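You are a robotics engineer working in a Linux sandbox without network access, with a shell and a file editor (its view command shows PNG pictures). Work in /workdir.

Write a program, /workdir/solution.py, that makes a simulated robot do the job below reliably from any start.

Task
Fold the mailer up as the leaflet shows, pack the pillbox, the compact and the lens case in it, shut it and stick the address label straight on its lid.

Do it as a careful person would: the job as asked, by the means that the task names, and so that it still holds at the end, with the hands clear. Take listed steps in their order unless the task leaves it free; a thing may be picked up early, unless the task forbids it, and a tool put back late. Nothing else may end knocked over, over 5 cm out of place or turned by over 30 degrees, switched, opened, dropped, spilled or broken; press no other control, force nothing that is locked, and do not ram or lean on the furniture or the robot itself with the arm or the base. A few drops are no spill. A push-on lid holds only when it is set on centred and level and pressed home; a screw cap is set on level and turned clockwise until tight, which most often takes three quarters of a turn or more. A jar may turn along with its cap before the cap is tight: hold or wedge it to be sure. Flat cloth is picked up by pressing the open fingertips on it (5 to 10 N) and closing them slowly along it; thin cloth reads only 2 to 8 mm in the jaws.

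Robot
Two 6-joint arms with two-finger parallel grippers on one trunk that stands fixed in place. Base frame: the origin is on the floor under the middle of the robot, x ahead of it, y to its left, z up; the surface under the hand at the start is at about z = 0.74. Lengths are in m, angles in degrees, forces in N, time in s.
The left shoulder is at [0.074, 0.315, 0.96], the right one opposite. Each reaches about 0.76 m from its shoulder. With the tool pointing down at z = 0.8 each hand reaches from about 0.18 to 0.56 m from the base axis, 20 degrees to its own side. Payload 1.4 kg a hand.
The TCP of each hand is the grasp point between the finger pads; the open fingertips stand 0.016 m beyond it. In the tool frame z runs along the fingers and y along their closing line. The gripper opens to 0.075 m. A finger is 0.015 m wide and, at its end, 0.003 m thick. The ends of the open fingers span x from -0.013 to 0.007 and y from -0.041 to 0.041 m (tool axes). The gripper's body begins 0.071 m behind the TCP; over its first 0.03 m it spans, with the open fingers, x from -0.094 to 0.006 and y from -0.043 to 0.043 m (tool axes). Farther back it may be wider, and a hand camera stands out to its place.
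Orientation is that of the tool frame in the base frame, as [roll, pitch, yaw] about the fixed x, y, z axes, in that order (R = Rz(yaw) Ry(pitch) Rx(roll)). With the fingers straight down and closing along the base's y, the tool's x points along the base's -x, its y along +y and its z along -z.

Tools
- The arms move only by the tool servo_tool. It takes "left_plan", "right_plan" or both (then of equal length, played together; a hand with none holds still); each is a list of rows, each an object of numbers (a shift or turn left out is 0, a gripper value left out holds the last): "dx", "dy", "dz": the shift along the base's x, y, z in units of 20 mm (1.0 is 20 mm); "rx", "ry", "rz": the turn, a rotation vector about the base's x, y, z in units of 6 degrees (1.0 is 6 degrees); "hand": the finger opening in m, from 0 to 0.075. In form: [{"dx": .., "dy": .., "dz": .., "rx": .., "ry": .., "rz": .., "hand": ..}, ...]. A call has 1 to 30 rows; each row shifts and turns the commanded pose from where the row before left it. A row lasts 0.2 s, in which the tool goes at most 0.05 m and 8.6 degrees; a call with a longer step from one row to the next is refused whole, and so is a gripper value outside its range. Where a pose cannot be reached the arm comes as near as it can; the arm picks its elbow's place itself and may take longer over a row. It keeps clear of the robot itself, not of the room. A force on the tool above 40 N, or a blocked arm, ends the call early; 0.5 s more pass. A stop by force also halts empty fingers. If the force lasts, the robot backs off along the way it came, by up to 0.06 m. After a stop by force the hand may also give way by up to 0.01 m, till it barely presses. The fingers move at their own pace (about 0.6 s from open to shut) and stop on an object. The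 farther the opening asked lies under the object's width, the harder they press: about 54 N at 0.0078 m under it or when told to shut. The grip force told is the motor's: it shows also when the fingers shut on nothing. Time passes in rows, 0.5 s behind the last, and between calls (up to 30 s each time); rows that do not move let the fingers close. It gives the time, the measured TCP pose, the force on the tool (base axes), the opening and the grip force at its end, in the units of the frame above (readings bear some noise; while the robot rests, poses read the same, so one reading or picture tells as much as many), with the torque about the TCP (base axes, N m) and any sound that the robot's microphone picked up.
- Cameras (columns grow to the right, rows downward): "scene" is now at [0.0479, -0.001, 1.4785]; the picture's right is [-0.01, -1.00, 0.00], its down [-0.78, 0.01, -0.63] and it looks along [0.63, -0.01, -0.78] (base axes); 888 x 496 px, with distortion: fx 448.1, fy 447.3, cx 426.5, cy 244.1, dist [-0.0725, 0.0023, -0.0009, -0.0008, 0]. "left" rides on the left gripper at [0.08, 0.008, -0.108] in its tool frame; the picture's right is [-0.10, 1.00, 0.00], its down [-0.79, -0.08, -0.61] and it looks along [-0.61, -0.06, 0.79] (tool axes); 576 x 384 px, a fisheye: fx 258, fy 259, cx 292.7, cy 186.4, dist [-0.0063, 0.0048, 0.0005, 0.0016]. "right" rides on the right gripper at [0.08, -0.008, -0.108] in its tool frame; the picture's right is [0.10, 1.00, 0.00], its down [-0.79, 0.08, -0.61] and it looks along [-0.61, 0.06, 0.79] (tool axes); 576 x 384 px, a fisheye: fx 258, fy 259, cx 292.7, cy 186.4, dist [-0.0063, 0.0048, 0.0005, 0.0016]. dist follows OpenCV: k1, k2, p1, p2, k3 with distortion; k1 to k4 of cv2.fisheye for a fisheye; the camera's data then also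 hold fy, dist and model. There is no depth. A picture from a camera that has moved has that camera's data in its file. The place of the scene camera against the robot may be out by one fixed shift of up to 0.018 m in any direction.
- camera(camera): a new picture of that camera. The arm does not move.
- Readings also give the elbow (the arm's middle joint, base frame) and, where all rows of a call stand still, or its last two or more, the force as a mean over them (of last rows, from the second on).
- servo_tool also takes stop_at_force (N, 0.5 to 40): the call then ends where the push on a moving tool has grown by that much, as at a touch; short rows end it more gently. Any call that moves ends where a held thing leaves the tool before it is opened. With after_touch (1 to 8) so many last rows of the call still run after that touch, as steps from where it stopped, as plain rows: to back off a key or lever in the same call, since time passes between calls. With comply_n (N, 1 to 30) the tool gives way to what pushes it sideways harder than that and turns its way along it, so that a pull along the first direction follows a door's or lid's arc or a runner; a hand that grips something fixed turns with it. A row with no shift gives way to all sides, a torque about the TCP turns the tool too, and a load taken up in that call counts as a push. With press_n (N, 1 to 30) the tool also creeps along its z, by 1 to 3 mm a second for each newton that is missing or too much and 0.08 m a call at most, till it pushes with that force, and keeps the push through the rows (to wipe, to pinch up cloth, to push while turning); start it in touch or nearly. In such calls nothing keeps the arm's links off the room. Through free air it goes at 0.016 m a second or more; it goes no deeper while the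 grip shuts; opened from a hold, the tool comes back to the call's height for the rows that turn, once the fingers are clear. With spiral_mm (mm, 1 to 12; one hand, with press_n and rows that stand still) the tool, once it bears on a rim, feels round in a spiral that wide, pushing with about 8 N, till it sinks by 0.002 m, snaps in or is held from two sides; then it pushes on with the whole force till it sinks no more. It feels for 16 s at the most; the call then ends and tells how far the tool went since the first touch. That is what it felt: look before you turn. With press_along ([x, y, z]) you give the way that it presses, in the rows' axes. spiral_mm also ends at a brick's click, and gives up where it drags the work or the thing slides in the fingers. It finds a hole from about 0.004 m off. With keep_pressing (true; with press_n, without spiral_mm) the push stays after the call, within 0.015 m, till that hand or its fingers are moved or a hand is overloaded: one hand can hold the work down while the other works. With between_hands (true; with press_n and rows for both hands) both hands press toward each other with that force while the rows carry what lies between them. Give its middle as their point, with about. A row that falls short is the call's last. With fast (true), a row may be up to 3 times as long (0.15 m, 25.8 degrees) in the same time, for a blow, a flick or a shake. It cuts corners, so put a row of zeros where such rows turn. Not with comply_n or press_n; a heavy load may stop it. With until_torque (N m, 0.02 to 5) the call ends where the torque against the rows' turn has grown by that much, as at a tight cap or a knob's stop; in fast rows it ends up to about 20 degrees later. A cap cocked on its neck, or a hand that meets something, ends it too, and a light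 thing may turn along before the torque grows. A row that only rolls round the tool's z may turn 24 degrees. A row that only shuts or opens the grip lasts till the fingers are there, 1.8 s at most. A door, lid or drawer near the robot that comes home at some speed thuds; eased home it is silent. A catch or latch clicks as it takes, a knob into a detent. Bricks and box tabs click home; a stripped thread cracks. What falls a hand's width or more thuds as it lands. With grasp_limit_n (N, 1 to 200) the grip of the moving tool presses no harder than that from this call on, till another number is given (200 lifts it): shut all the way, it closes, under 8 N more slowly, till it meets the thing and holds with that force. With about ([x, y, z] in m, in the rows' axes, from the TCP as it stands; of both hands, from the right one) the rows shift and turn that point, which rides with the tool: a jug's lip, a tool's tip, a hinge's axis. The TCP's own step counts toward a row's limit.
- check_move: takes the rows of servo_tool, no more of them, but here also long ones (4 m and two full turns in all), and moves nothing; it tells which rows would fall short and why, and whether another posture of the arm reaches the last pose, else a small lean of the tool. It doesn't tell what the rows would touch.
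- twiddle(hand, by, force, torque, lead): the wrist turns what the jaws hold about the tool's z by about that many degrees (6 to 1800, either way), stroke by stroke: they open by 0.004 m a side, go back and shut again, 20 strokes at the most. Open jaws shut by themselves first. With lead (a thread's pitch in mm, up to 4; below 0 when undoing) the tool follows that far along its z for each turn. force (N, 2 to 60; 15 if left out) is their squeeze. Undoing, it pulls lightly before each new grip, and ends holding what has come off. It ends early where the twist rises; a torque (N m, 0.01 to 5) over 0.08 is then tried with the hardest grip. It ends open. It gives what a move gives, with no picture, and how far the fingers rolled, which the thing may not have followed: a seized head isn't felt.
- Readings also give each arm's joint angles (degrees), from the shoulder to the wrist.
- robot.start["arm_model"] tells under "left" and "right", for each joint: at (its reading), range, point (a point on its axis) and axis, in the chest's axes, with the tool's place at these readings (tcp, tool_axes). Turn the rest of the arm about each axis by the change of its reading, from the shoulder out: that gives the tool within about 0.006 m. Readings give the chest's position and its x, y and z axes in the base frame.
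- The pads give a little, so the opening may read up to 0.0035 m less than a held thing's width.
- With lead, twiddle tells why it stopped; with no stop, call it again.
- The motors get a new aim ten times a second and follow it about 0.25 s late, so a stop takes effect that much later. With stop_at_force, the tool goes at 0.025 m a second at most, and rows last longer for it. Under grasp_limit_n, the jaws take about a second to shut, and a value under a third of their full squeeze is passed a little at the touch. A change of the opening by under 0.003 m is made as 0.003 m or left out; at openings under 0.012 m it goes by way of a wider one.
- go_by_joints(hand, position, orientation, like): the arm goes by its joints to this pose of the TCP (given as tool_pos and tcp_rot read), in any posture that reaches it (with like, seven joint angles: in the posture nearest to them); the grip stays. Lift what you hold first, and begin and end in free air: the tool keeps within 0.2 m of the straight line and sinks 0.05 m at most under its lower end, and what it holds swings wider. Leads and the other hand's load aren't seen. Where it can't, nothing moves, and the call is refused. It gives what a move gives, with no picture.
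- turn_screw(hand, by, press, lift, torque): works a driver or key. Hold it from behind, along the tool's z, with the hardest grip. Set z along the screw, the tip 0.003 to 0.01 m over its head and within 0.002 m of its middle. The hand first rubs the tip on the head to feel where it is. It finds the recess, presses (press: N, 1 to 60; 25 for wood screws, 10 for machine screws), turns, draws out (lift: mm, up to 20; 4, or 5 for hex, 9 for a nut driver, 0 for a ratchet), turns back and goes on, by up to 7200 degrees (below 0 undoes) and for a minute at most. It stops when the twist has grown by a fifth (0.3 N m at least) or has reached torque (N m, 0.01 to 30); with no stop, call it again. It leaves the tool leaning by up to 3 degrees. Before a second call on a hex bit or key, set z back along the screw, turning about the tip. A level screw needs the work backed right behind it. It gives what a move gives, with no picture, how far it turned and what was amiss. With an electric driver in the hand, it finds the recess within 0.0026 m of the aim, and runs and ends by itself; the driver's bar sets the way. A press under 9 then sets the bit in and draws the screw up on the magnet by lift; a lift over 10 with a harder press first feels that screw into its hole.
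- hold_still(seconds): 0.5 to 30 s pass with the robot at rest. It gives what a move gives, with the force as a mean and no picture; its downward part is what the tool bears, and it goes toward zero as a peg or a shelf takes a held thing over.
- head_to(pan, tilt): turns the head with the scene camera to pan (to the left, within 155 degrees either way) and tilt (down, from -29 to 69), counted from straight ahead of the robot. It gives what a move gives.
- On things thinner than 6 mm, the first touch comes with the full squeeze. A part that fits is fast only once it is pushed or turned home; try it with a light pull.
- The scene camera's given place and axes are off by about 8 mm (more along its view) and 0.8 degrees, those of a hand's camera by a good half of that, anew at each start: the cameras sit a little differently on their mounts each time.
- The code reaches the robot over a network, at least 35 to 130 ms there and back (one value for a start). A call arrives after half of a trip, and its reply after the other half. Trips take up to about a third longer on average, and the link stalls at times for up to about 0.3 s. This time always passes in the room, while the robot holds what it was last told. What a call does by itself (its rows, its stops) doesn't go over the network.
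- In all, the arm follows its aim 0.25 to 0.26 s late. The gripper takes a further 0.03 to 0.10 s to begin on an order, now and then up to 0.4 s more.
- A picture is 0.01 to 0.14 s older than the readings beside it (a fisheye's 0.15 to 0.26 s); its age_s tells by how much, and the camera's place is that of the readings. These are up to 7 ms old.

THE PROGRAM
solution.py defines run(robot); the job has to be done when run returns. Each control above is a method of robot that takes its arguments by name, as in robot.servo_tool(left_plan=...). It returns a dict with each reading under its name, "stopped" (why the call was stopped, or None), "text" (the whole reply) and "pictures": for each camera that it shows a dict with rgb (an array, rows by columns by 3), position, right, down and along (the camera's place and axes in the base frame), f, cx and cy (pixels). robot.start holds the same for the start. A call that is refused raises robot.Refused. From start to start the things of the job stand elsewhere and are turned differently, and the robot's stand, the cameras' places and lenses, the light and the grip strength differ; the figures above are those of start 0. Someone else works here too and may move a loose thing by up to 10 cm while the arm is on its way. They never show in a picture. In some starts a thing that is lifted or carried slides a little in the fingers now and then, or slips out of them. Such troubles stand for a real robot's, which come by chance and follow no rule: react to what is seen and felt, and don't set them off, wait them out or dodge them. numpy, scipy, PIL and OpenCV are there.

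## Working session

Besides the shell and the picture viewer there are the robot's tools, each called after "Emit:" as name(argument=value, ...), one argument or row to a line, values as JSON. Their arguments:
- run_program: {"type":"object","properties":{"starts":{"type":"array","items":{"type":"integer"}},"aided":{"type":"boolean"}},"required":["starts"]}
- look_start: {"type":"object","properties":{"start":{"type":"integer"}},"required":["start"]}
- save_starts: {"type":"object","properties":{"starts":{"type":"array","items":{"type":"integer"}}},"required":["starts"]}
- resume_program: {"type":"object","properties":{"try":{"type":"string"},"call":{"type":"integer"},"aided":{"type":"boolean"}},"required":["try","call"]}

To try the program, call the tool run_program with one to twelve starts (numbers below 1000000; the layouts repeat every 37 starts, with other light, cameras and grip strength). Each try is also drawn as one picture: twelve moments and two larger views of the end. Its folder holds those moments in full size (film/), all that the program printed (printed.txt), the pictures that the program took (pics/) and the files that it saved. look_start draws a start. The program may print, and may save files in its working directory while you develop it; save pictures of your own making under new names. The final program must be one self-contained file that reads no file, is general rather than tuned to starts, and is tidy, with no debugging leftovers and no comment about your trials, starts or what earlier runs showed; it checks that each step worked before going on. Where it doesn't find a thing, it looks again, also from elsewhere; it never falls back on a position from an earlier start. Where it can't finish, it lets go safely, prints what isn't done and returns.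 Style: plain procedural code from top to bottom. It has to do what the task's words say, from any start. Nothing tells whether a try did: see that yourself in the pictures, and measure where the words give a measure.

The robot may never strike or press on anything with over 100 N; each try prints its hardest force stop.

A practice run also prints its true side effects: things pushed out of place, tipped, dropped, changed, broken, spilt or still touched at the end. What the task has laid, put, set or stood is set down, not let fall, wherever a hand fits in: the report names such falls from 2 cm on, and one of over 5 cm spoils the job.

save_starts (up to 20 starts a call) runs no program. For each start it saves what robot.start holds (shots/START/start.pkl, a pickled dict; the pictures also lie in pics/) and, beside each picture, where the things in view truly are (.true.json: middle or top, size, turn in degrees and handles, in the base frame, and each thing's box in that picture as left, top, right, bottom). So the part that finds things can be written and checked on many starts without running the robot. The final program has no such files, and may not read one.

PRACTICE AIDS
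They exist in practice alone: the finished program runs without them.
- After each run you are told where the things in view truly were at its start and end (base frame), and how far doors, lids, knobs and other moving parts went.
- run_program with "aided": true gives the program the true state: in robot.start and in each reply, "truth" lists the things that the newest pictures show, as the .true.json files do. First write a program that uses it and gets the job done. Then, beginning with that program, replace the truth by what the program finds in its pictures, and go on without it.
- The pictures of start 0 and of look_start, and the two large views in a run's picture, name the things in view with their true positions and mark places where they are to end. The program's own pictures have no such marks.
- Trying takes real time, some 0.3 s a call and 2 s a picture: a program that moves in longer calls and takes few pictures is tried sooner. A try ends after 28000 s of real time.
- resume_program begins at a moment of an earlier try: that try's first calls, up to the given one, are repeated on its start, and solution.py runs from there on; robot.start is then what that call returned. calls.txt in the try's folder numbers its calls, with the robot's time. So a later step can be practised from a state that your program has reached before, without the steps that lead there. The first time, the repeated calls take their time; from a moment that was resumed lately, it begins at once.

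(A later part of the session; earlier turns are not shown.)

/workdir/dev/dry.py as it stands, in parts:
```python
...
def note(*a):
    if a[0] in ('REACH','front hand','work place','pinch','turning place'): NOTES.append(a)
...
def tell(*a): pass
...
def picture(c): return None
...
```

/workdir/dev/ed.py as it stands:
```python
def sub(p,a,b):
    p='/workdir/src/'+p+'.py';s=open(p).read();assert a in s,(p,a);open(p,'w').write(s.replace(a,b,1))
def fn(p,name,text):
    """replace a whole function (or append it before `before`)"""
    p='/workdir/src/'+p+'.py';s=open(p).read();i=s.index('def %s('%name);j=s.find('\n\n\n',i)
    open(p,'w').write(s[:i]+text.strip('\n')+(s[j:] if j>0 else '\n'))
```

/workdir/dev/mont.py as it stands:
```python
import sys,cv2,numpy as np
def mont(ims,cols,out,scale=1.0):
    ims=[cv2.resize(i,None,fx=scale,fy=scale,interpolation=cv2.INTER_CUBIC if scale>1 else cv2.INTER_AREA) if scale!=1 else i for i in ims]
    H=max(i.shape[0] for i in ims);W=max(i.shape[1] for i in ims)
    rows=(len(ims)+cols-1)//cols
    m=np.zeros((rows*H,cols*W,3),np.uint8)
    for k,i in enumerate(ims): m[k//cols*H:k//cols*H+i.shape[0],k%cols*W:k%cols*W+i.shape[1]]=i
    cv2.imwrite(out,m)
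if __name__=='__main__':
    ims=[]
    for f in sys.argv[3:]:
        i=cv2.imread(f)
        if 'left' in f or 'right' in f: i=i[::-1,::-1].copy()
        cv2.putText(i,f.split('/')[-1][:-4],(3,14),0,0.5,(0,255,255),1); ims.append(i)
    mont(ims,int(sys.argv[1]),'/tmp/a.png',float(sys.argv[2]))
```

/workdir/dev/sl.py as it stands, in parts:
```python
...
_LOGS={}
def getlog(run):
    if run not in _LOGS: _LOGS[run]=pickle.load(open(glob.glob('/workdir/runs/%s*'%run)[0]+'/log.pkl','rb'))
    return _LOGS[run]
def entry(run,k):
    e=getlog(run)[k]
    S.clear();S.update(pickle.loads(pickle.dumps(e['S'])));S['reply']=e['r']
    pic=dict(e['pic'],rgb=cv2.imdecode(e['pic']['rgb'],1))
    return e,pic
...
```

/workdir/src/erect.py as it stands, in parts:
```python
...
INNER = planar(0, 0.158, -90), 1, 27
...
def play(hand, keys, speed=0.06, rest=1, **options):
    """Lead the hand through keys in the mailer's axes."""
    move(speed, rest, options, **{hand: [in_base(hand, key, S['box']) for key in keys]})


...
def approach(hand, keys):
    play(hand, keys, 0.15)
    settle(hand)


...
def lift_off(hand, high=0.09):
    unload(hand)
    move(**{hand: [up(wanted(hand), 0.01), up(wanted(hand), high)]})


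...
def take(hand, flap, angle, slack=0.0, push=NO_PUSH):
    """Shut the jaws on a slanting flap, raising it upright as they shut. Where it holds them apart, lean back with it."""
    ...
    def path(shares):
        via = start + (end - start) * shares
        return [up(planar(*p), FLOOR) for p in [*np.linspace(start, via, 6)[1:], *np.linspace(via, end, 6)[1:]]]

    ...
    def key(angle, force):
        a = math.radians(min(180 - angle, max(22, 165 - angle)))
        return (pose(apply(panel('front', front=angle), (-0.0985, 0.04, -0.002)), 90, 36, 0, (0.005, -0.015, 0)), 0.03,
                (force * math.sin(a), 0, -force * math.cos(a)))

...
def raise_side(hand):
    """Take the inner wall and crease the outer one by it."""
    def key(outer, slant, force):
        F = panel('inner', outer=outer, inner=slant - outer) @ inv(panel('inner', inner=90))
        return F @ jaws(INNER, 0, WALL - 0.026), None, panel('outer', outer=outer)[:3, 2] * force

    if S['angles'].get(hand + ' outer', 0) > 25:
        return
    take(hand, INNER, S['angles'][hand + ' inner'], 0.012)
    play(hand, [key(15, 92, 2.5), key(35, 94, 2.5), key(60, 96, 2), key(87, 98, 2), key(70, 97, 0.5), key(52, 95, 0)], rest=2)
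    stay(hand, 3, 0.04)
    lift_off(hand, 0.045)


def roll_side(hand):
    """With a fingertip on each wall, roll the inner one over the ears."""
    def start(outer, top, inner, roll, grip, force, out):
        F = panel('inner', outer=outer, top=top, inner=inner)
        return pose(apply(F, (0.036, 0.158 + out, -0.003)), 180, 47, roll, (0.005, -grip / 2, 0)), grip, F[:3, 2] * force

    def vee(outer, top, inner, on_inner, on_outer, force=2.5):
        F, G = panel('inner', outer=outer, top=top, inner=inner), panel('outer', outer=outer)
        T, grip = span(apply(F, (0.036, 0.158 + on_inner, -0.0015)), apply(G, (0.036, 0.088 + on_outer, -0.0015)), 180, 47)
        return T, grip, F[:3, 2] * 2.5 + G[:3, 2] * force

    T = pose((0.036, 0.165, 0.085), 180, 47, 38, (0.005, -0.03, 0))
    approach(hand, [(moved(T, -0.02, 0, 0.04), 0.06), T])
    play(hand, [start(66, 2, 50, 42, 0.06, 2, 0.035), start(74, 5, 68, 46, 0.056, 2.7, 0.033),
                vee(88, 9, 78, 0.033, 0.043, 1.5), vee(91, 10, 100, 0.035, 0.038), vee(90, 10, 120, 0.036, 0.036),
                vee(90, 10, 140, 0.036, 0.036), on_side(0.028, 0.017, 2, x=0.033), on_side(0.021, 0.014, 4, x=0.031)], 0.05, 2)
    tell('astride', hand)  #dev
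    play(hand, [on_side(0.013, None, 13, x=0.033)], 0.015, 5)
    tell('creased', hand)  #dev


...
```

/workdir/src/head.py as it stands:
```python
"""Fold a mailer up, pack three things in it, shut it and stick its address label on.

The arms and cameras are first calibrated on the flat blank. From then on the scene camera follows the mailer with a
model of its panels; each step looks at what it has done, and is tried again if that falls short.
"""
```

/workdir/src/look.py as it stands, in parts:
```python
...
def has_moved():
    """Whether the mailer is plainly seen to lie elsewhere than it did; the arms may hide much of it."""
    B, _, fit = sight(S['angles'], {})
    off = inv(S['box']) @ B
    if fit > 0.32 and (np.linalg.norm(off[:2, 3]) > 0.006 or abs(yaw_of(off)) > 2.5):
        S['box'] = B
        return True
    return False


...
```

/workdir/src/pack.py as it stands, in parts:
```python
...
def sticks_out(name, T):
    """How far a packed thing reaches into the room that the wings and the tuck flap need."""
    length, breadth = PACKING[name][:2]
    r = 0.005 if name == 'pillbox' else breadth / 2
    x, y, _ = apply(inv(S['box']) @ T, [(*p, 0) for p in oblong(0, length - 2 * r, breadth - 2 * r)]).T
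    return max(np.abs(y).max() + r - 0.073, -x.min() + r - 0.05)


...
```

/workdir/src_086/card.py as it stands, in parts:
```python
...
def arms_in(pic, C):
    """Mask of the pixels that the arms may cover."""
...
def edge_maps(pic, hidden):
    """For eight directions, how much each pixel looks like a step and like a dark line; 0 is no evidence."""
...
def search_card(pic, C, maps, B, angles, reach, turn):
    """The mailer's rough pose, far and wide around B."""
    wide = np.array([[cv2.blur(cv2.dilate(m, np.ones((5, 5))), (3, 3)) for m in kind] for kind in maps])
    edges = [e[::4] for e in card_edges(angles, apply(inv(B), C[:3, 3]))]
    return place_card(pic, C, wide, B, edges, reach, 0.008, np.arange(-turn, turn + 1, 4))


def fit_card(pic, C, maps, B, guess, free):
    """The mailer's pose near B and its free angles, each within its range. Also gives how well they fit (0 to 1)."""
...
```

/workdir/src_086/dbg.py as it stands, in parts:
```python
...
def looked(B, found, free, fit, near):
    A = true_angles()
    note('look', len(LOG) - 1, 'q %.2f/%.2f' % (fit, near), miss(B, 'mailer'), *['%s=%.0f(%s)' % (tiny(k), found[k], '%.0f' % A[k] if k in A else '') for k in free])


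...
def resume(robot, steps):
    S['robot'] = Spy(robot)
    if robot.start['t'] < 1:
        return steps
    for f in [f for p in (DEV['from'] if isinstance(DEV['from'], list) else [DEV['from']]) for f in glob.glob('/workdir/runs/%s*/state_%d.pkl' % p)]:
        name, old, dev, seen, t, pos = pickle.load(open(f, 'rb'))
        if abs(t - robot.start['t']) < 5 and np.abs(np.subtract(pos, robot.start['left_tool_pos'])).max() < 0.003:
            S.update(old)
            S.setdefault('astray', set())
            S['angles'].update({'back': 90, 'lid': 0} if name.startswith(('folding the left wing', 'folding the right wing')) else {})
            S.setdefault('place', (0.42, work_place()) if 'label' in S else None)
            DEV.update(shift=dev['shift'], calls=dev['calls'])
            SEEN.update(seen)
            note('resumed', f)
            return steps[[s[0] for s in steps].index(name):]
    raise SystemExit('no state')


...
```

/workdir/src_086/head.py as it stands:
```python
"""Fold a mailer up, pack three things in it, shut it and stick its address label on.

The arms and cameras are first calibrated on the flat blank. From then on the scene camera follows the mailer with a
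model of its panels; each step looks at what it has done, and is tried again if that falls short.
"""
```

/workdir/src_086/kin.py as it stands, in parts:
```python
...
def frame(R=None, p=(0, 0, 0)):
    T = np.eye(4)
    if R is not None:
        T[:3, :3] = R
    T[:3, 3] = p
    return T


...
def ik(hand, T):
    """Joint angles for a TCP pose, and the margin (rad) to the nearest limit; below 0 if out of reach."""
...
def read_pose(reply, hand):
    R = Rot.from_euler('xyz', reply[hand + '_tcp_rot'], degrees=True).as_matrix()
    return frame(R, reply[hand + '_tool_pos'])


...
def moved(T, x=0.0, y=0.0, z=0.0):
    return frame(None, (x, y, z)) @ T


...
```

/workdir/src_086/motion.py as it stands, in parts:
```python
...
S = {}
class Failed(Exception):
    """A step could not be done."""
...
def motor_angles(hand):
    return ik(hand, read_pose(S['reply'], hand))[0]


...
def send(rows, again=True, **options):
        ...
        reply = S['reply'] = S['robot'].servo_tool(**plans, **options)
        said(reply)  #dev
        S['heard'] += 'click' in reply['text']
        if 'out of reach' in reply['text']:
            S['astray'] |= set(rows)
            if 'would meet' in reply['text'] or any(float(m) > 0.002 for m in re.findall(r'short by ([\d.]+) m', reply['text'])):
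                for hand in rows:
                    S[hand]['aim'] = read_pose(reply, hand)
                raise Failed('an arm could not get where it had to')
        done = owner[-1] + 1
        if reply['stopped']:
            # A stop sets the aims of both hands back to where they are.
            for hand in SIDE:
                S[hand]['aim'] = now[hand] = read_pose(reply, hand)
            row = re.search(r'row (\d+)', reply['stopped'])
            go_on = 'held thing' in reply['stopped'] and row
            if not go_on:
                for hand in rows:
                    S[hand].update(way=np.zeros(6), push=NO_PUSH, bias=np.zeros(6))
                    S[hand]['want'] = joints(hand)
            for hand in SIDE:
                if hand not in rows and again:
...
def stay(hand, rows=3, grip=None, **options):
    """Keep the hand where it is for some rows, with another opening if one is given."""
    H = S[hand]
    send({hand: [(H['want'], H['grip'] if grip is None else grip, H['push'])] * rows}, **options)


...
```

```bash
cd /workdir; cat src/kin.py; cat dev/build.py dev/ed.py
```

```text
import contextlib
import itertools
import math
import re
from functools import partial
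import numpy as np
import cv2
from scipy.optimize import least_squares
from scipy.spatial import cKDTree
from scipy.spatial.transform import Rotation as Rot

TABLE = 0.74
SIDE = {'left': 1.0, 'right': -1.0}
Q_LOW = np.radians([-148, -88, 2, -88, -88, -118])
Q_HIGH = np.radians([148, 118, 175, 88, 88, 118])


def rx(a):
    c, s = math.cos(a), math.sin(a)
    return np.array([[1, 0, 0], [0, c, -s], [0, s, c]])


def ry(a):
    c, s = math.cos(a), math.sin(a)
    return np.array([[c, 0, s], [0, 1, 0], [-s, 0, c]])


def rz(a):
    c, s = math.cos(a), math.sin(a)
    return np.array([[c, -s, 0], [s, c, 0], [0, 0, 1]])


def frame(R=None, p=(0, 0, 0)):
    T = np.eye(4)
    if R is not None:
        T[:3, :3] = R
    T[:3, 3] = p
    return T


def inv(T):
    return frame(T[:3, :3].T, -T[:3, :3].T @ T[:3, 3])


def apply(T, pts):
    return np.asarray(pts, float) @ T[:3, :3].T + T[:3, 3]


def rotvec(R):
    return cv2.Rodrigues(np.ascontiguousarray(R))[0].ravel()


def rotmat(v):
    return cv2.Rodrigues(np.asarray(v, float).reshape(3, 1))[0]


def unit(v):
    v = np.asarray(v, float)
    return v / np.linalg.norm(v)


def links(hand, q):
    """Frames of the six joints and of the TCP."""
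    out = []
    T = frame(None, (0.06, 0.3 * SIDE[hand], 0.96))
    steps = ((rz, (0, 0, 0)), (ry, (0.02, 0, 0)), (ry, (0, 0, 0.264)), (ry, (-0.06, 0, 0.245)),
             (rx, (0, 0, 0.074)), (rz, (0, 0, 0)))
    for (turn, shift), a in zip(steps, q):
        T = T @ frame(turn(a), shift)
        out.append(T)
    out.append(T @ frame(None, (0.044, 0, 0.1663)))
    return out


def fk(hand, q):
    return links(hand, q)[-1]


def ik(hand, T):
    """Joint angles for a TCP pose, and the margin (rad) to the nearest limit; below 0 if out of reach."""
    R = T[:3, :3]
    w = T[:3, 3] - R @ (0.044, 0, 0.1663) - (0.06, 0.3 * SIDE[hand], 0.96)
    q1 = math.atan2(w[1], w[0])
    M = rz(-q1) @ R
    q5 = math.asin(max(-1.0, min(1.0, -M[1, 2])))
    pitch = math.atan2(M[0, 2], M[2, 2])
    if pitch < -0.5:
        pitch += 2 * math.pi
    q6 = math.atan2(M[1, 0], M[1, 1])
    r = math.hypot(w[0], w[1]) - 0.02 - 0.074 * math.sin(pitch)
    z = w[2] - 0.074 * math.cos(pitch)
    a, b, bend = 0.264, math.hypot(0.06, 0.245), math.atan2(0.06, 0.245)
    c = (r * r + z * z - a * a - b * b) / (2 * a * b)
    e = math.acos(max(-1.0, min(1.0, c)))
    q2 = math.atan2(r, z) - math.atan2(b * math.sin(e), a + b * math.cos(e))
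    q3 = e + bend
    q = np.array([q1, q2, q3, pitch - q2 - q3, q5, q6])
    margin = min(np.min(q - Q_LOW), np.min(Q_HIGH - q), e - 0.2 if c < 1 else -0.2 - 3 * (c - 1))
    return q, margin


def read_pose(reply, hand):
    R = Rot.from_euler('xyz', reply[hand + '_tcp_rot'], degrees=True).as_matrix()
    return frame(R, reply[hand + '_tool_pos'])


def read_joints(reply, hand):
    a = reply[hand + '_joint angles']
    s = -SIDE[hand]
    return np.radians([s * a[0], a[1], a[3], a[4], s * (a[5] - 90), s * a[6]])


def blend(A, B, s):
    R = rotmat(rotvec(B[:3, :3] @ A[:3, :3].T) * s) @ A[:3, :3]
    return frame(R, A[:3, 3] + s * (B[:3, 3] - A[:3, 3]))


def row_between(A, B):
    d = (B[:3, 3] - A[:3, 3]) / 0.02
    w = np.degrees(rotvec(B[:3, :3] @ A[:3, :3].T)) / 6
    return dict(zip(('dx', 'dy', 'dz', 'rx', 'ry', 'rz'), map(float, np.r_[d, w])))


def pose(p, heading, pitch=0, roll=0, point=(0, 0, 0)):
    """A hand pose with its point at p. heading: where the camera's side faces; the wrist leans to that side by
    pitch and to the tool's +y by roll (degrees)."""
    R = rz(math.radians(heading)) @ rx(math.radians(180 + roll)) @ ry(-math.radians(pitch))
    return frame(R, np.asarray(p, float) - R @ point)


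def planar(x, y, yaw=0):
    return frame(rz(math.radians(yaw)), (x, y, 0))


def yaw_of(T):
    return math.degrees(math.atan2(T[1, 0], T[0, 0]))


def moved(T, x=0.0, y=0.0, z=0.0):
    return frame(None, (x, y, z)) @ T


def up(T, z):
    return moved(T, z=z)
import sys,re,py_compile
ORDER=['kin','cam','model','tips','motion','flat','card','things','look','erect','pack','shut','label','main']
text=''.join(open(f'/workdir/src/{f}.py').read() for f in ORDER)
if 'final' in sys.argv:
    text=open('/workdir/src/head.py').read()+''.join(l for l in text.splitlines(True) if not l.rstrip().endswith('#dev'))
else:
    text+=open('/workdir/src/dbg.py').read()
    for a in sys.argv[1:]:
        text+='\n'+a+'\n'
open('/workdir/solution.py','w').write(text)
py_compile.compile('/workdir/solution.py',doraise=True)
print(len(text.splitlines()),'lines')
def sub(p,a,b):
    p='/workdir/src/'+p+'.py';s=open(p).read();assert a in s,(p,a);open(p,'w').write(s.replace(a,b,1))
def fn(p,name,text):
    """replace a whole function (or append it before `before`)"""
    p='/workdir/src/'+p+'.py';s=open(p).read();i=s.index('def %s('%name);j=s.find('\n\n\n',i)
    open(p,'w').write(s[:i]+text.strip('\n')+(s[j:] if j>0 else '\n'))
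```

```bash
cd /workdir; cp -r src src_091; python3 - <<'E'
exec(open('/workdir/dev/ed.py').read())
sub('erect',"""    take(hand, INNER, S['angles'][hand + ' inner'], 0.012)
    play(hand, [key(15, 92, 2.5), key(35, 94, 2.5), key(60, 96, 2), key(87, 98, 2), key(70, 97, 0.5), key(52, 95, 0)], rest=2)
    stay(hand, 3, 0.04)
    lift_off(hand, 0.045)
""","""    take(hand, INNER, S['angles'][hand + ' inner'], 0.012)
    tell('taken', hand, 'scene')  #dev
    play(hand, [key(15, 92, 2.5), key(35, 94, 2.5), key(60, 96, 2), key(87, 98, 2), key(70, 97, 0.5), key(52, 95, 0)], rest=2)
    tell('raised', hand, 'scene')  #dev
    note(np.degrees(S[hand]['want']), S['reply'][hand + '_joint angles'], np.degrees(ik(hand, S[hand]['aim'])[0]))  #dev
    stay(hand, 3, 0.04)
    tell('opened', hand, 'scene')  #dev
    lift_off(hand, 0.045)
    tell('lifted', hand, 'scene')  #dev
""")
sub('erect',"""    approach(hand, [(moved(T, -0.02, 0, 0.04), 0.06), T])
    play(hand, [start(""","""    approach(hand, [(moved(T, -0.02, 0, 0.04), 0.06), T])
    tell('before', hand, 'scene')  #dev
    play(hand, [start(""")
E
python3 dev/build.py "DEV['stop']='locking the left side wall'" "DEV['from']=[('091_start125',342)]"
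```

```text
2214 lines
```

Emit:
resume_program(
  try="091_start125",
  call=342,
  aided=true,
)

```text
start 125: the program ran to its end; ended at 704 s after 60 calls; force stops 1, the hardest at 40 N; side effects: none; picture: runs/092_start125/film.png
truly, at the start (base frame, m): mailer middle [0.374, 0.048, 0.741], turned -74.0 degrees; pillbox middle [0.591, 0.427, 0.759], turned -45.0 degrees; mailer inside top [0.377, 0.05, 0.743], turned -74.0 degrees; compact middle [0.535, 0.37, 0.758], turned -45.0 degrees; lens case middle [0.478, 0.314, 0.758], turned -45.0 degrees; address label middle [0.403, -0.327, 0.815], turned -97.0 degrees; mailer right front ear middle [0.32, -0.081, 0.741], turned to -0.0 degrees (shut 90.0, open 0.0); mailer front wall middle [0.289, 0.025, 0.741], turned to 0.0 degrees (shut 90.0, open 0.0); mailer right outer wall middle [0.406, -0.067, 0.741], turned to -0.0 degrees (shut 90.0, open 0.0); mailer right wall top middle [0.415, -0.101, 0.741], turned to 0.0 degrees (shut 90.0, open 0.0); mailer left front ear middle [0.26, 0.131, 0.741], turned to -0.0 degrees (shut 90.0, open 0.0); mailer right inner wall middle [0.425, -0.134, 0.741], turned to 0.0 degrees (shut 90.0, open 0.0); mailer right back ear middle [0.487, -0.034, 0.741], turned to 0.0 degrees (shut 90.0, open 0.0); mailer left outer wall middle [0.341, 0.164, 0.741], turned to -0.0 degrees (shut 90.0, open 0.0); mailer back wall middle [0.458, 0.072, 0.741], turned to -0.0 degrees (shut 90.0, open 0.0); mailer left wall top middle [0.332, 0.198, 0.741], turned to 0.0 degrees (shut 90.0, open 0.0)
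truly, at the end (base frame, m): mailer middle [0.411, 0.005, 0.741], turned -88.0 degrees; pillbox middle [0.591, 0.427, 0.759], turned -45.0 degrees; mailer inside top [0.415, 0.006, 0.743], turned -88.0 degrees; compact middle [0.535, 0.37, 0.758], turned -45.0 degrees; lens case middle [0.478, 0.314, 0.758], turned -45.0 degrees; address label middle [0.403, -0.327, 0.815], turned -97.0 degrees; label feeder middle [0.441, -0.331, 0.777], turned -97.0 degrees; mailer left inner wall middle [0.403, 0.184, 0.765], turned to 46.8 degrees (shut 90.0, open 0.0); mailer left lid wing middle [0.465, 0.108, 0.86], turned to -0.0 degrees (shut 90.0, open 0.0); lost property board middle [0.531, 0.367, 0.745], turned -45.0 degrees; mailer left wall top middle [0.404, 0.16, 0.742], turned to 1.2 degrees (shut 90.0, open 0.0); mailer right lid wing middle [0.474, -0.092, 0.86], turned to 0.1 degrees (shut 90.0, open 0.0); mailer left front ear middle [0.375, 0.088, 0.772], turned to 91.3 degrees (shut 90.0, open 0.0); mailer left outer wall middle [0.406, 0.125, 0.742], turned to 0.1 degrees (shut 90.0, open 0.0); mailer right wall top middle [0.414, -0.08, 0.805], turned to 89.6 degrees (shut 90.0, open 0.0); mailer right front ear middle [0.382, -0.081, 0.772], turned to 89.5 degrees (shut 90.0, open 0.0)
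truly, parts that move: mailer right front ear turns from 90 (shut) to 0 (open) degrees: -0 at the start, -77.4 to 166.2 on the way, 89.5 at the end; mailer front wall turns from 90 (shut) to 0 (open) degrees: 0 at the start, -39.2 to 160.8 on the way, 84.6 at the end; mailer right outer wall turns from 90 (shut) to 0 (open) degrees: -0 at the start, -1.7 to 90.4 on the way, 89.5 at the end; mailer right wall top turns from 90 (shut) to 0 (open) degrees: 0 at the start, -0.1 to 90.6 on the way, 89.6 at the end; mailer left front ear turns from 90 (shut) to 0 (open) degrees: -0 at the start, -77.4 to 163.9 on the way, 91.3 at the end; mailer right inner wall turns from 90 (shut) to 0 (open) degrees: 0 at the start, -0.1 to 129 on the way, 89.8 at the end; mailer right back ear turns from 90 (shut) to 0 (open) degrees: 0 at the start, 0 to 160.1 on the way, 89.5 at the end; mailer left outer wall turns from 90 (shut) to 0 (open) degrees: -0 at the start, -1.6 to 0.5 on the way, 0.1 at the end
```

```bash
cd /workdir; cut -c1-230 runs/092_start125*/log.txt | head -40
```

```text
342/0 resumed /workdir/runs/091_start125/state_342.pkl
343/617 ===== locking the right side wall 04:20:16
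349/627 clamped an ear 0.0022 49.7
351/630   pic 0 scene  | lbe=90 back=88 box 409 7 0 tilt 0
351/630 look 0 q 0.43/0.43 err [-0.  -0.3] 1
356/641 shut to 0.0022 49.8
356/641 clamped a flap 0.0022 49.8
357/641   pic 1 scene  | box 409 4 1 tilt 0
357/641 >> 1 taken right at [   7.  -161.8   40. ] off [ 2.5 -2.3  0.7] rot [-0.3 -0.3  0.1] Fz -3.9 g 0.0022 49.8 [2.6, 6.9, 80.3]
359/645   pic 2 scene  | box 408 6 -1 tilt 1
359/645 >> 2 raised right at [   3.9 -131.3   91.7] off [-0.5 -3.7 -2.6] rot [-0.8  0.5 -0.5] Fz 0.1 g 0.0019 50.0 [51.1, 0.7, 43.7]
359/645 [ 32.   23.9 106.9  27.6  17.4  26.4] [31.5, 24.7, 0.0, 105.9, 31.4, 109.0, 25.9] [ 31.2  22.8 107.1  29.1  17.3  24.8]
360/646 SAID right hand out of reach, approached as far as the arm can: row 1 (row 1: the arm can't take that pose from this posture; short by 0.0 m and 3.0 degrees)
361/646 >> 3 opened right at [   4.2 -132.1   91.7] off [-0.2 -4.5 -2.5] rot [-1.1  0.4 -0.6] Fz 0.7 g 0.0401 0.1 [41.0, 0.7, 43.7]
363/648 >> 4 lifted right at [   2.9 -131.5  135.6] off [-1.5 -3.8 -3.7] rot [-2.4  2.5 -0.2] Fz -4.4 g 0.0401 0.1 [None, None, 43.7]
369/654 >> 5 before right at [  31.9 -194.2   58.3] off [ -7.5  -3.3 -11.1] rot [-0.7  4.3 -0.7] Fz 5.5 g 0.06 0.0 [37.9, 0.7, 43.7]
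370/662 SAID stopped in row 30 (right hand): the held thing left the tool; the commanded pose is now the measured one
372/664 SAID stopped in row 5 (right hand): the held thing left the tool; the commanded pose is now the measured one
375/666 >> 6 astride right at [ 32.8 -86.6  21. ] off [ 1.8 -2.1  0. ] rot [ 0.1 -1.3 -1.4] Fz 10.2 g 0.0139 0.3 [90.3, 53.7, 120.1]
377/669 >> 7 creased right at [ 31.2 -85.2  16.8] off [-1.8 -0.7  3.8] rot [-0.3 -0.8 -0.8] Fz 28.8 g 0.0139 0.9 [89.5, 71.0, 103.7]
380/674 narrow 0.0099 0.0101 1.1
382/678 SAID heard: click, click
383/678   pic 8 right  | box 411 5 2 tilt 0
383/678 >> 8 press 14 right at [ 38.3 -86.   14.3] off [-2.7 -1.2  3.3] rot [-1.1 -0.1  0.3] Fz 28.0 g 0.0108 5.2 [90.4, 90.6, 89.8]
387/683 >> 9 press 23 right at [ 35.3 -83.7   9.7] off [-5.7  0.8 -1.3] rot [1.9 0.7 0.3] Fz 36.0 g 0.0226 1.7 [90.4, 89.6, 89.8]
388/685 SAID stopped in row 7 (right hand): the force on the tool passed its limit at 40 N (the readings are from after the stop); the commanded pose is now the measured one
390/686 >> 10 press 26 right at [ 40.5 -81.   16.2] off [0.2 0.1 0.3] rot [0. 0. 0.] Fz 3.3 g 0.0223 0.6 [90.4, 89.6, 89.8]
394/692 >> 11 left right at [ 11.1 -91.5  91. ] off [ -9.9  -7.  -13. ] rot [-0.8  2.  -0.3] Fz -4.9 g 0.0451 0.1 [89.5, 89.6, 89.8]
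400/700 look 12 q 0.51/0.51 err [0.  0.6] 1 ro=88() back=88() lid=0()
401/704 ===== locking the left side wall 04:23:23
402/704   pic 13 scene end |
402/704 END 04:23:24
```

```bash
cd /workdir; grep -h "out of reach, approached" runs/0[6-9]*/log.txt | sed -E 's/^[0-9]+\/[0-9]+ SAID //; s/row [0-9]+/row N/g; s/rows [0-9, to-]+/rows N/' | sed -E 's/out of reach, approached as far as the arm can//' | sort | uniq -c | sort -rn | cut -c1-200 | head -20; grep -l "can't take that pose" runs/0[6-9]*/log.txt | tr '\n' ' '; echo; grep -n "" runs/092_start125/calls.txt | sed -n '357,364p' | cut -c1-400
```

```text
      4 left hand : row N (row N: the arm can't take that pose from this posture; short by 0.0 m and 3.0 degrees)
      2 right hand : row N (row N: the arm would meet the robot's body; short by 0.027 m and 1.0 degrees)
      2 right hand : row N (row N: the arm would meet the robot's body; short by 0.026 m and 1.0 degrees)
      2 right hand : row N (row N: the arm would meet the robot's body; short by 0.025 m and 1.0 degrees)
      2 right hand : row N (row N: the arm can't take that pose from this posture; short by 0.0 m and 3.0 degrees)
      1 right hand : row N (row N: the arm would meet the robot's body; short by 0.047 m and 1.0 degrees)
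      1 right hand : row N (row N: the arm would meet the robot's body; short by 0.046 m and 1.0 degrees)
      1 right hand : row N (row N: the arm would meet the robot's body; short by 0.018 m and 4.0 degrees)
      1 right hand : row N (row N: the arm would meet the other arm; short by 0.011 m and 2.0 degrees)
      1 right hand : row N (row N: the arm can't take that pose from this posture; short by 0.0 m and 4.0 degrees)
      1 left hand : row N (row N: the arm would meet the robot's body; short by 0.013 m and 0.0 degrees)
      1 left hand : row N (row N: the arm would meet the robot's body; short by 0.01 m and 2.0 degrees)
      1 left hand : row N (row N: the arm would meet the robot's body; short by 0.004 m and 0.0 degrees)
      1 left hand : row N (row N: the arm would meet the other arm; short by 0.004 m and 0.0 degrees)
      1 left hand : row N (row N: the arm can't take that pose from this posture; short by 0.0 m and 5.0 degrees)
      1 1062 SAID right hand : row N (row N: the arm would meet the other arm; short by 0.015 m and 4.0 degrees)
      1 1062 FAILED right hand : r
      1 1036 SAID right hand : row N (row N: the arm would meet the other arm; short by 0.006 m and 0.0 degrees)
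      1 1036 FAILED right hand : r
runs/083_start69/log.txt runs/086_start143/log.txt runs/091_start119/log.txt runs/091_start125/log.txt runs/091_start132/log.txt runs/092_start125/log.txt 
357:357 640.8 s camera
358:358 644.8 s servo_tool
359:359 644.8 s camera
360:360 646.2 s servo_tool
361:361 646.3 s camera
362:362 647.7 s servo_tool
363:363 647.7 s camera
364:364 650.5 s servo_tool
```

```bash
cd /workdir; for r in 083_start69 086_start143 091_start132; do echo "-- $r"; grep -B3 -A3 "can't take that pose" runs/$r/log.txt | cut -c1-200; done; python3 - <<'E'
exec(open('/workdir/dev/sl.py').read())
for k in (1,2,3,4,5):
    e,pic=entry('092_start125',k)
    H=S['right']; r=e['r']
    print(e['tag'], 'read',r['right_tool_pos'],r['right_tcp_rot'],'q',r['right_joint angles'])
    print('    aim',H['aim'][:3,3]*1000,Rot.from_matrix(H['aim'][:3,:3]).as_euler('xyz',degrees=True), np.degrees(ik('right',H['aim'])[0]), 'motor', np.degrees(motor_angles('right')))
E
```

```text
-- 083_start69
489/846 >> 92 press 23 right at [ 36.4 -81.5  10.5] off [-4.6  3.  -0.5] rot [0.3 0.7 0.6] Fz 29.6 g 0.0226 1.7 [90.4, 89.8, 89.6]
491/850 >> 93 press 26 right at [ 36.3 -81.9  10.1] off [-4.7  2.6 -0.9] rot [0.3 0.8 0.6] Fz 33.2 g 0.0226 1.7 [90.4, 89.8, 89.6]
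495/856 >> 94 left right at [ 19.1 -81.4 105.3] off [-1.9  3.1  1.3] rot [0.7 0.1 0.5] Fz -5.8 g 0.0452 0.1 [89.6, 89.8, 89.6]
497/859 SAID left hand out of reach, approached as far as the arm can: row 1 (row 1: the arm can't take that pose from this posture; short by 0.0 m and 3.0 degrees)
497/859 TROUBLE an arm could not get where it had to
498/859   pic 95 scene trouble | box 432 -47 -4 tilt 0
509/876 look 96 q 0.52/0.52 err [-1.6  1.2] 2 ro=88(90) ri=99(90) front=86() back=90()
--
580/993 >> 112 press 24 right at [ 38.5 -85.   16.5] off [ 0.2 -0.1  0.3] rot [-0.1 -0.1 -0.1] Fz 4.5 g 0.0099 6.1 [89.9, 92.9, 87.5]
583/998 SAID stopped in row 3 (right hand): the held thing left the tool; the commanded pose is now the measured one
585/1000 narrow 0.0096 0.009 49.6
586/1002 SAID right hand out of reach, approached as far as the arm can: row 1 (row 1: the arm can't take that pose from this posture; short by 0.0 m and 4.0 degrees)
586/1002 TROUBLE an arm could not get where it had to
587/1002   pic 113 scene trouble |
598/1020   pic 114 scene end |
-- 086_start143
425/776 SAID stopped in row 1 (left hand): the held thing left the tool; the commanded pose is now the measured one
427/779 SAID heard: click, click
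428/779 >> 71 press 14 left at [37.8 84.4 16.1] off [-3.2 -0.4  5.1] rot [ 0.7 -0.2  0.1] Fz 21.9 g 0.0097 2.9 [90.4, 80.6, 99.7]
430/783 SAID left hand out of reach, approached as far as the arm can: row 1 (row 1: the arm can't take that pose from this posture; short by 0.0 m and 3.0 degrees)
432/786 >> 72 press 23 left at [36.6 80.4 13.4] off [-4.4 -4.1  2.4] rot [-1.3 -2.9  0.2] Fz 27.7 g 0.022 2.3 [90.4, 88.1, 92.3]
434/789 >> 73 press 26 left at [35.5 81.4 11.9] off [-5.5 -3.1  0.9] rot [-1.4 -3.1  0.3] Fz 29.7 g 0.022 2.0 [90.4, 88.1, 92.3]
438/796 >> 74 left left at [ 19.8  84.6 105.1] off [-1.2  0.1  1.1] rot [ 0.2 -3.5  0.5] Fz -4.4 g 0.0445 0.0 [89.6, 87.1, 92.3]
-- 091_start132
393/688 >> 67 press 23 right at [ 35.1 -79.9   8.8] off [-5.9  4.6 -2.2] rot [1.1 0.5 0.6] Fz 29.4 g 0.0218 1.3 [90.4, 88.8, 91.4]
395/692 >> 68 press 26 right at [ 33.3 -79.2   6.9] off [-7.7  5.3 -4.1] rot [1.1 0.7 0.9] Fz 30.8 g 0.0218 1.7 [90.4, 88.8, 91.4]
399/697 >> 69 left right at [ 22.3 -82.6 105.1] off [1.3 1.9 1.1] rot [ 0.5 -0.7 -0.2] Fz -5.5 g 0.0445 0.0 [89.5, 87.9, 91.4]
401/700 SAID left hand out of reach, approached as far as the arm can: row 1 (row 1: the arm can't take that pose from this posture; short by 0.0 m and 3.0 degrees)
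405/706   pic 70 scene  | box 416 -8 2 tilt 0
405/706 look 70 q 0.57/0.57 err [-1.7 -2. ] -3 ro=88(90) back=86() lid=2()
406/709 ===== locking the left side wall 03:29:46
taken read [0.4143, -0.1572, 0.7945] [-176.9, 25.1, -177.7] q [25.0, 26.4, 0.0, 118.0, 13.3, 102.3, 20.9]
    aim [ 413.3 -158.2  802.9] [-176.7   25.1 -177.7] [ 25.   25.  117.8  15.   12.5  21. ] motor [ 25.   26.4 118.   13.3  12.3  20.9]
raised read [0.4121, -0.1261, 0.8477] [-170.9, 24.4, -175.5] q [31.5, 24.7, 0.0, 105.9, 31.4, 109.0, 25.9]
    aim [ 415.9 -121.1  855.4] [-173.5   26.2 -175.3] [ 31.2  22.8 107.1  29.1  17.3  24.8] motor [ 31.6  24.7 105.9  31.4  19.   26. ]
opened read [0.4124, -0.1268, 0.8478] [-170.6, 24.4, -175.4] q [31.5, 24.8, 0.0, 105.9, 31.5, 109.3, 25.9]
    aim [ 415.9 -121.1  855.4] [-173.5   26.2 -175.3] [ 31.2  22.8 107.1  29.1  17.3  24.8] motor [ 31.5  24.8 105.8  31.6  19.3  25.9]
lifted read [0.4105, -0.1266, 0.8928] [-169.3, 22.0, -174.6] q [31.7, 23.0, 0.0, 97.1, 44.7, 109.3, 25.8]
    aim [ 411.1 -124.1  907. ] [-172.7   24.7 -174.9] [31.2 19.1 99.4 42.2 17.3 24.8] motor [31.7 23.  97.1 44.7 19.2 25.8]
before read [0.439, -0.192, 0.8007] [137.3, 30.2, 149.4] q [4.3, 24.3, 0.0, 141.3, -33.0, 69.8, 31.8]
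    aim [ 435.  -191.7  796.4] [133.3  30.2 147.4] [  3.3  26.4 144.  -40.5 -22.8  33.3] motor [  4.3  24.2 141.3 -32.9 -20.1  31.8]
```

```bash
cd /workdir; python3 - <<'E'
exec(open('/workdir/dev/sl.py').read())
e,pic=entry('092_start125',3); A0=S['right']['aim']; M0=read_pose(e['r'],'right')
e,pic=entry('092_start125',2); M00=read_pose(e['r'],'right')
for k in (4,5,6,7,11):
    e,pic=entry('092_start125',k); H=S['right']; A=H['aim']; q=motor_angles('right')
    print(e['tag'],'way',H['way'], 'lead',np.degrees(ik('right',A)[0]-H['want']+H['offset']))
    for name,base in (('none',A0),('rot',frame(M00[:3,:3],A0[:3,3])),('both',M00)):
        C=frame(A[:3,:3]@A0[:3,:3].T@base[:3,:3],base[:3,3]+A[:3,3]-A0[:3,3])
        print('   ',name,np.degrees(ik('right',C)[0]-q))
E
```

```text
lifted way [-1. -1. -1.  1. -1. -1.] lead [-0.7 -1.5 -0.9  1.7 -1.4 -1.1]
    none [-0.5 -3.9  2.4 -2.6 -2.  -1. ]
    rot [ 0.2 -1.3 -1.5  1.8 -0.1  0.5]
    both [-0.2 -2.1  1.5 -0.4 -0.2  0.2]
before way [-1.  1.  1. -1. -1.  1.] lead [-1.4  2.4  1.8 -2.5 -2.1  1.7]
    none [-1.1  2.2  2.8 -7.5 -2.6  1.5]
    rot [-0.3  0.8  0.6 -0.9 -0.8  0.8]
    both [-1.2  2.1  1.7 -3.1 -1.4  0.1]
astride way [ 1.  1.  1. -1.  1.  1.] lead [ 0.4  3.5  2.4 -0.6  0.9  1.7]
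    none [-0.   3.   1.8  1.2 -0.9  0.8]
    rot [ 0.5  3.7 -1.6  7.6  0.9  2.9]
    both [ 0.2  4.5 -0.   5.1  0.8  2.7]
creased way [-1.  1. -1. -1. -1. -1.] lead [-1.4  5.9  1.9  3.5 -3.4  0.1]
    none [-1.7  6.5  1.3  3.8 -4.7 -0.3]
    rot [-1.2  7.3 -2.1  9.9 -2.8  1.6]
    both [-1.4  8.2 -0.7  7.4 -2.9  1.4]
left way [ 1. -1. -1.  1.  1.  1.] lead [ 0.4 -1.5 -0.2  1.7  1.3  1.7]
    none [ 0.3 -1.7 -1.7  1.1  1.5  0.9]
    rot [ 0.7 -0.1 -5.5  6.9  3.2  3.1]
    both [ 0.5 -0.2 -3.2  4.6  3.1  2.9]
```

```bash
cd /workdir; python3 - <<'E'
exec(open('/workdir/dev/ed.py').read())
sub('motion',"""                raise Failed('an arm could not get where it had to')
""","""                raise Failed('an arm could not get where it had to')
            # A hand that falls short only in its turn goes on from the turn that it has.
            for hand in rows:
                if hand + ' hand out of reach' in reply['text']:
                    now[hand] = frame(read_pose(reply, hand)[:3, :3], now[hand][:3, 3])
""")
fn('look','sight','''
def sight(guesses, free, wide=False):
    """From a new scene picture: the mailer's pose, its angles after the likeliest guess, and how well they fit."""
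    pic, C = picture('scene'), S['scene']
    maps = edge_maps(pic, arms_in(pic, C))
    fits = []
    for guess in guesses:
        angles = {**S['angles'], **guess}
        near = fit_card(pic, C, maps, S['box'], angles, free)
        far = fit_card(pic, C, maps, search_card(pic, C, maps, S['box'], angles, *((0.3, 88) if wide else (0.12, 32))), angles, free)
        fits.append(far if far[2] > max(near[2] + 0.06, 0.32) else near)
    best = max(fits, key=lambda fit: fit[2])
    looked(*best[:2], free, best[2], [fit[2] for fit in fits])  #dev
    return best
''')
fn('look','look','''
def look(*guesses, free=None, wide=False):
    """Update the mailer's pose, and those of its angles that are free within a range."""
    for wide in (wide, True):
        B, angles, fit = sight(guesses or [{}], free or {}, wide)
        if fit > 0.22:
            S.update(box=B, angles=angles)
            return
    raise Failed('the mailer is not to be seen')
''')
sub('look',"sight(S['angles'], {})","sight([{}], {})")
sub('dbg',"'q %.2f/%.2f' % (fit, near)","'q', *['%.2f' % q for q in near]")
E
grep -n "look(" src/*.py | grep -v "def look" | grep "},\|, {" | cut -c1-200
cat > dev/t37.py <<'E'
exec(open('/workdir/dev/sl.py').read())
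from multiprocessing import Pool
def looked(*a): pass
cases=[]
for d in sorted(glob.glob('/workdir/runs/08[3-9]*')+glob.glob('/workdir/runs/09*')):
    if not os.path.exists(d+'/log.pkl'): continue
    for l in open(d+'/log.txt'):
        m=re.search(r'look (\d+) q .* ([rl])o=\d+\(\d*\) back=\S+ lid=',l)
        if m and sys.argv[1]=='lock': cases.append((os.path.basename(d),int(m.group(1)),m.group(2)))
        m=re.search(r'look (\d+) q \S+ err [^=]* lid=(\d+)\S+ tuck=\S+$',l)
        if m and sys.argv[1]=='lid' and int(m.group(2))>40: cases.append((os.path.basename(d),int(m.group(1)),''))
def work(c):
    run,k,h=c
    try: e,pic=entry(run,k)
    except Exception as x: return None
    C=S['scene']; maps=edge_maps(pic,arms_in(pic,C))
    if h:
        hand={'r':'right','l':'left'}[h]
        outer, top, inner, *ears = [hand + part for part in (' outer', ' top', ' inner', ' front ear', ' back ear')]
        up_=dict.fromkeys([outer, top, inner, *ears, 'back', 'front'], 90)
        G=[up_,{outer:50,top:38,inner:72},{outer:30,top:2,inner:66}]
        free={outer: (0, 93), 'back': (55, 93), 'lid': (-15, 10)}; show=[outer]
    else:
        w={'left wing':90,'right wing':90}
        G=[dict(w,lid=90,tuck=90),dict(w,lid=55,tuck=42),dict(w,lid=10,tuck=45)]; free={'lid': (-15, 93), 'tuck': (-20, 100)}; show=['lid','tuck']
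    out=[]
    for g in G:
        angles={**S['angles'],**g}
        near = fit_card(pic, C, maps, S['box'], angles, free)
        far = fit_card(pic, C, maps, search_card(pic, C, maps, S['box'], angles, 0.12, 32), angles, free)
        b=far if far[2] > max(near[2] + 0.06, 0.32) else near
        out.append('%.2f '%b[2]+'/'.join('%.0f'%b[1][s] for s in show))
    T={t['name'][7:]:t.get('now') for t in e['truth'] or []}
    _LOGS.clear()
    return run[:3]+'_'+run[9:]+' %s '%h+' | '.join(out)+'  truth '+str([T.get(hand+x) for x in (' outer wall',' wall top',' inner wall')] if h else [T.get('lid'),T.get('tuck flap')])
with Pool(8) as p:
    for r in p.map(work,cases):
        if r: print(r)
E
nproc; time python3 dev/t37.py lid
```

```text
src/erect.py:97:        look({name: 28}, {name: (-3, 60)})
src/erect.py:277:    look({'back': 65, 'front': 78}, {'back': (20, 95)})
src/erect.py:284:    look({'front': 68}, {'back': (20, 95), 'front': (35, 100)})
src/erect.py:328:    look({'front': 93, **dict.fromkeys(ears, -42)}, {'front': (72, 115), 'back': (40, 95), **dict.fromkeys(ears, (-65, 15))})
src/erect.py:373:    look(dict.fromkeys(ears.values(), 88), {**dict.fromkeys(ears.values(), (-50, 120)), 'back': (40, 95), 'front': (72, 110)})
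src/erect.py:488:    look(upright, {outer: (30, 93), 'back': (55, 93), 'lid': (-15, 10)})
src/shut.py:62:    look({name: 87}, {name: (-10, 125), 'lid': (-15, 15), 'tuck': (-20, 20)})
src/shut.py:128:    look({'lid': 90, 'tuck': 90, 'left wing': 90, 'right wing': 90}, {'lid': (-15, 93), 'tuck': (-20, 100)})
2
083_54  0.42 54/95 | 0.42 56/100 | 0.42 56/100  truth [None, None]
084_54  0.65 91/85 | 0.65 91/85 | 0.65 91/85  truth [None, None]
086_112  0.53 88/91 | 0.56 89/90 | 0.55 90/90  truth [91.2, 88.3]
086_128  0.53 89/91 | 0.53 88/92 | 0.53 89/91  truth [None, None]
086_130  0.46 88/91 | 0.46 88/91 | 0.46 88/91  truth [91.3, 88.3]
086_143  0.55 88/91 | 0.55 88/91 | 0.55 88/91  truth [None, None]
087_118  0.56 88/91 | 0.56 88/91 | 0.56 88/91  truth [None, None]
087_120  0.54 89/91 | 0.55 89/91 | 0.54 89/91  truth [91.5, 88.1]
087_133  0.59 90/90 | 0.59 89/90 | 0.59 89/90  truth [None, None]
087_134  0.54 88/91 | 0.54 88/91 | 0.54 88/91  truth [None, None]
091_119  0.44 88/91 | 0.44 88/91 | 0.50 89/91  truth [91.5, None]
091_121  0.53 88/91 | 0.54 89/90 | 0.53 89/90  truth [None, None]
091_123  0.47 57/90 | 0.50 55/80 | 0.33 31/42  truth [None, 43.2]
091_123  0.48 58/89 | 0.48 58/89 | 0.33 50/91  truth [None, 43.2]
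091_123  0.48 58/89 | 0.48 58/88 | 0.30 30/43  truth [None, 43.2]
091_123  0.48 58/89 | 0.48 58/89 | 0.30 30/43  truth [None, 43.2]
091_123  0.48 58/89 | 0.48 58/89 | 0.30 30/43  truth [None, 43.2]
091_124  0.51 89/91 | 0.51 89/91 | 0.51 89/91  truth [89.6, 90.0]
091_126  0.51 88/91 | 0.51 88/91 | 0.51 88/91  truth [None, None]
091_127  0.59 88/91 | 0.56 91/85 | 0.60 89/90  truth [None, None]
091_129  0.26 89/91 | 0.32 56/91 | 0.32 56/91  truth [None, 42.7]
091_132  0.47 56/33 | 0.40 55/91 | 0.40 55/91  truth [None, 39.8]
091_132  0.47 56/34 | 0.46 55/36 | 0.44 54/42  truth [None, 39.8]
091_132  0.47 56/34 | 0.46 55/36 | 0.44 54/42  truth [None, 39.8]
091_132  0.47 56/34 | 0.46 55/36 | 0.44 54/42  truth [None, 39.8]
091_132  0.47 56/34 | 0.47 56/36 | 0.44 54/42  truth [None, 39.8]
091_136  0.53 88/91 | 0.53 88/91 | 0.53 88/91  truth [91.5, 88.1]
real	1m46.201s
user	3m23.740s
sys	0m3.759s
```

```bash
cd /workdir; python3 - <<'E'
exec(open('/workdir/dev/ed.py').read())
sub('erect',"look({name: 28}, {name","look({name: 28}, free={name")
sub('erect',"look({'back': 65, 'front': 78}, {","look({'back': 65, 'front': 78}, free={")
sub('erect',"look({'front': 68}, {","look({'front': 68}, free={")
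sub('erect',"-42)}, {'front'","-42)}, free={'front'")
sub('erect',"88), {**dict","88), free={**dict")
sub('shut',"look({name: 87}, {","look({name: 87}, free={")
E
time python3 dev/t37.py lock
```

```text
083_38 r 0.48 90 | 0.36 88 | 0.35 90  truth [89.6, 88.6, 90.8]
083_38 l 0.50 88 | 0.44 91 | 0.44 90  truth [None, None, None]
083_54 r 0.51 88 | 0.40 86 | 0.41 88  truth [89.6, 87.1, None]
083_54 l 0.55 89 | 0.45 43 | 0.50 90  truth [89.6, 87.3, None]
083_69 r 0.41 45 | 0.65 54 | 0.50 55  truth [51.7, 42.3, 73.9]
086_112 r 0.46 90 | 0.37 88 | 0.34 89  truth [89.5, 87.8, 91.6]
086_112 l 0.51 88 | 0.44 91 | 0.45 89  truth [None, None, None]
086_128 r 0.49 89 | 0.39 43 | 0.42 87  truth [89.5, 87.3, None]
086_128 l 0.48 89 | 0.44 90 | 0.45 89  truth [89.6, 87.7, None]
086_130 r 0.43 88 | 0.28 44 | 0.30 88  truth [89.6, 88.1, 91.3]
086_130 l 0.44 88 | 0.32 32 | 0.38 88  truth [None, None, None]
086_143 r 0.46 90 | 0.38 36 | 0.41 89  truth [89.5, 90.9, 88.4]
086_143 l 0.48 88 | 0.42 91 | 0.42 88  truth [None, 87.0, None]
087_118 r 0.53 89 | 0.47 87 | 0.49 89  truth [None, 88.1, None]
087_118 l 0.52 88 | 0.46 90 | 0.49 88  truth [89.6, 86.5, None]
087_120 r 0.52 89 | 0.38 86 | 0.35 61  truth [89.6, 87.3, 92.1]
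087_120 l 0.48 88 | 0.42 90 | 0.43 88  truth [None, None, None]
087_133 r 0.60 89 | 0.44 87 | 0.45 90  truth [89.5, 86.6, 92.7]
087_133 l 0.56 88 | 0.49 90 | 0.50 88  truth [None, 87.4, None]
087_134 r 0.52 89 | 0.38 87 | 0.39 89  truth [None, 87.4, None]
087_134 l 0.50 89 | 0.44 90 | 0.45 89  truth [89.6, 87.5, 91.9]
087_138 r 0.47 89 | 0.35 91 | 0.36 89  truth [89.6, 87.8, None]
087_138 l 0.44 88 | 0.41 90 | 0.42 88  truth [89.6, 86.9, 92.4]
087_147 r 0.50 90 | 0.34 44 | 0.39 89  truth [89.5, 87.9, 91.4]
087_147 l 0.48 89 | 0.42 91 | 0.42 88  truth [None, 87.3, None]
091_119 r 0.46 88 | 0.27 86 | 0.24 57  truth [None, None, None]
091_119 l 0.43 88 | 0.38 93 | 0.39 89  truth [89.6, 89.5, 89.8]
091_121 r 0.46 88 | 0.33 93 | 0.35 89  truth [89.6, 88.7, 90.6]
091_121 l 0.49 89 | 0.43 90 | 0.43 89  truth [None, 86.1, None]
091_123 r 0.52 90 | 0.39 45 | 0.45 90  truth [89.6, 87.5, 91.8]
091_123 l 0.56 88 | 0.50 91 | 0.51 89  truth [None, 86.4, None]
091_124 r 0.46 88 | 0.33 33 | 0.35 63  truth [None, None, None]
091_124 l 0.45 87 | 0.40 86 | 0.42 88  truth [89.6, 87.3, 92.0]
091_125 r 0.42 90 | 0.50 13 | 0.59 16  truth [None, 1.3, 65.7]
091_126 r 0.46 89 | 0.38 87 | 0.39 88  truth [None, 88.1, None]
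091_126 l 0.41 88 | 0.36 90 | 0.37 89  truth [89.6, 87.4, 92.0]
091_127 r 0.48 90 | 0.37 88 | 0.37 89  truth [89.5, 87.2, None]
091_127 l 0.50 88 | 0.44 91 | 0.43 89  truth [89.6, 86.7, None]
091_129 r 0.43 89 | 0.35 87 | 0.36 88  truth [None, 87.4, None]
091_129 l 0.42 89 | 0.38 90 | 0.40 89  truth [89.6, 87.2, 92.1]
091_131 r 0.66 88 | 0.46 44 | 0.45 67  truth [89.5, 87.2, 92.2]
091_131 l 0.62 88 | 0.57 90 | 0.59 88  truth [None, None, None]
091_132 r 0.57 88 | 0.31 87 | 0.31 87  truth [89.5, 87.9, 91.4]
091_132 l 0.52 87 | 0.45 90 | 0.47 88  truth [None, 86.6, None]
091_135 r 0.49 90 | 0.36 44 | 0.39 89  truth [89.5, 90.5, 88.8]
091_135 l 0.49 88 | 0.43 90 | 0.44 88  truth [None, None, None]
091_136 r 0.50 89 | 0.43 87 | 0.45 88  truth [89.6, 87.4, 91.9]
091_136 l 0.52 88 | 0.45 90 | 0.46 88  truth [None, None, None]
092_125 r 0.51 88 | 0.39 44 | 0.38 65  truth [None, 89.6, None]
real	2m52.938s
user	5m20.879s
sys	0m4.415s
```

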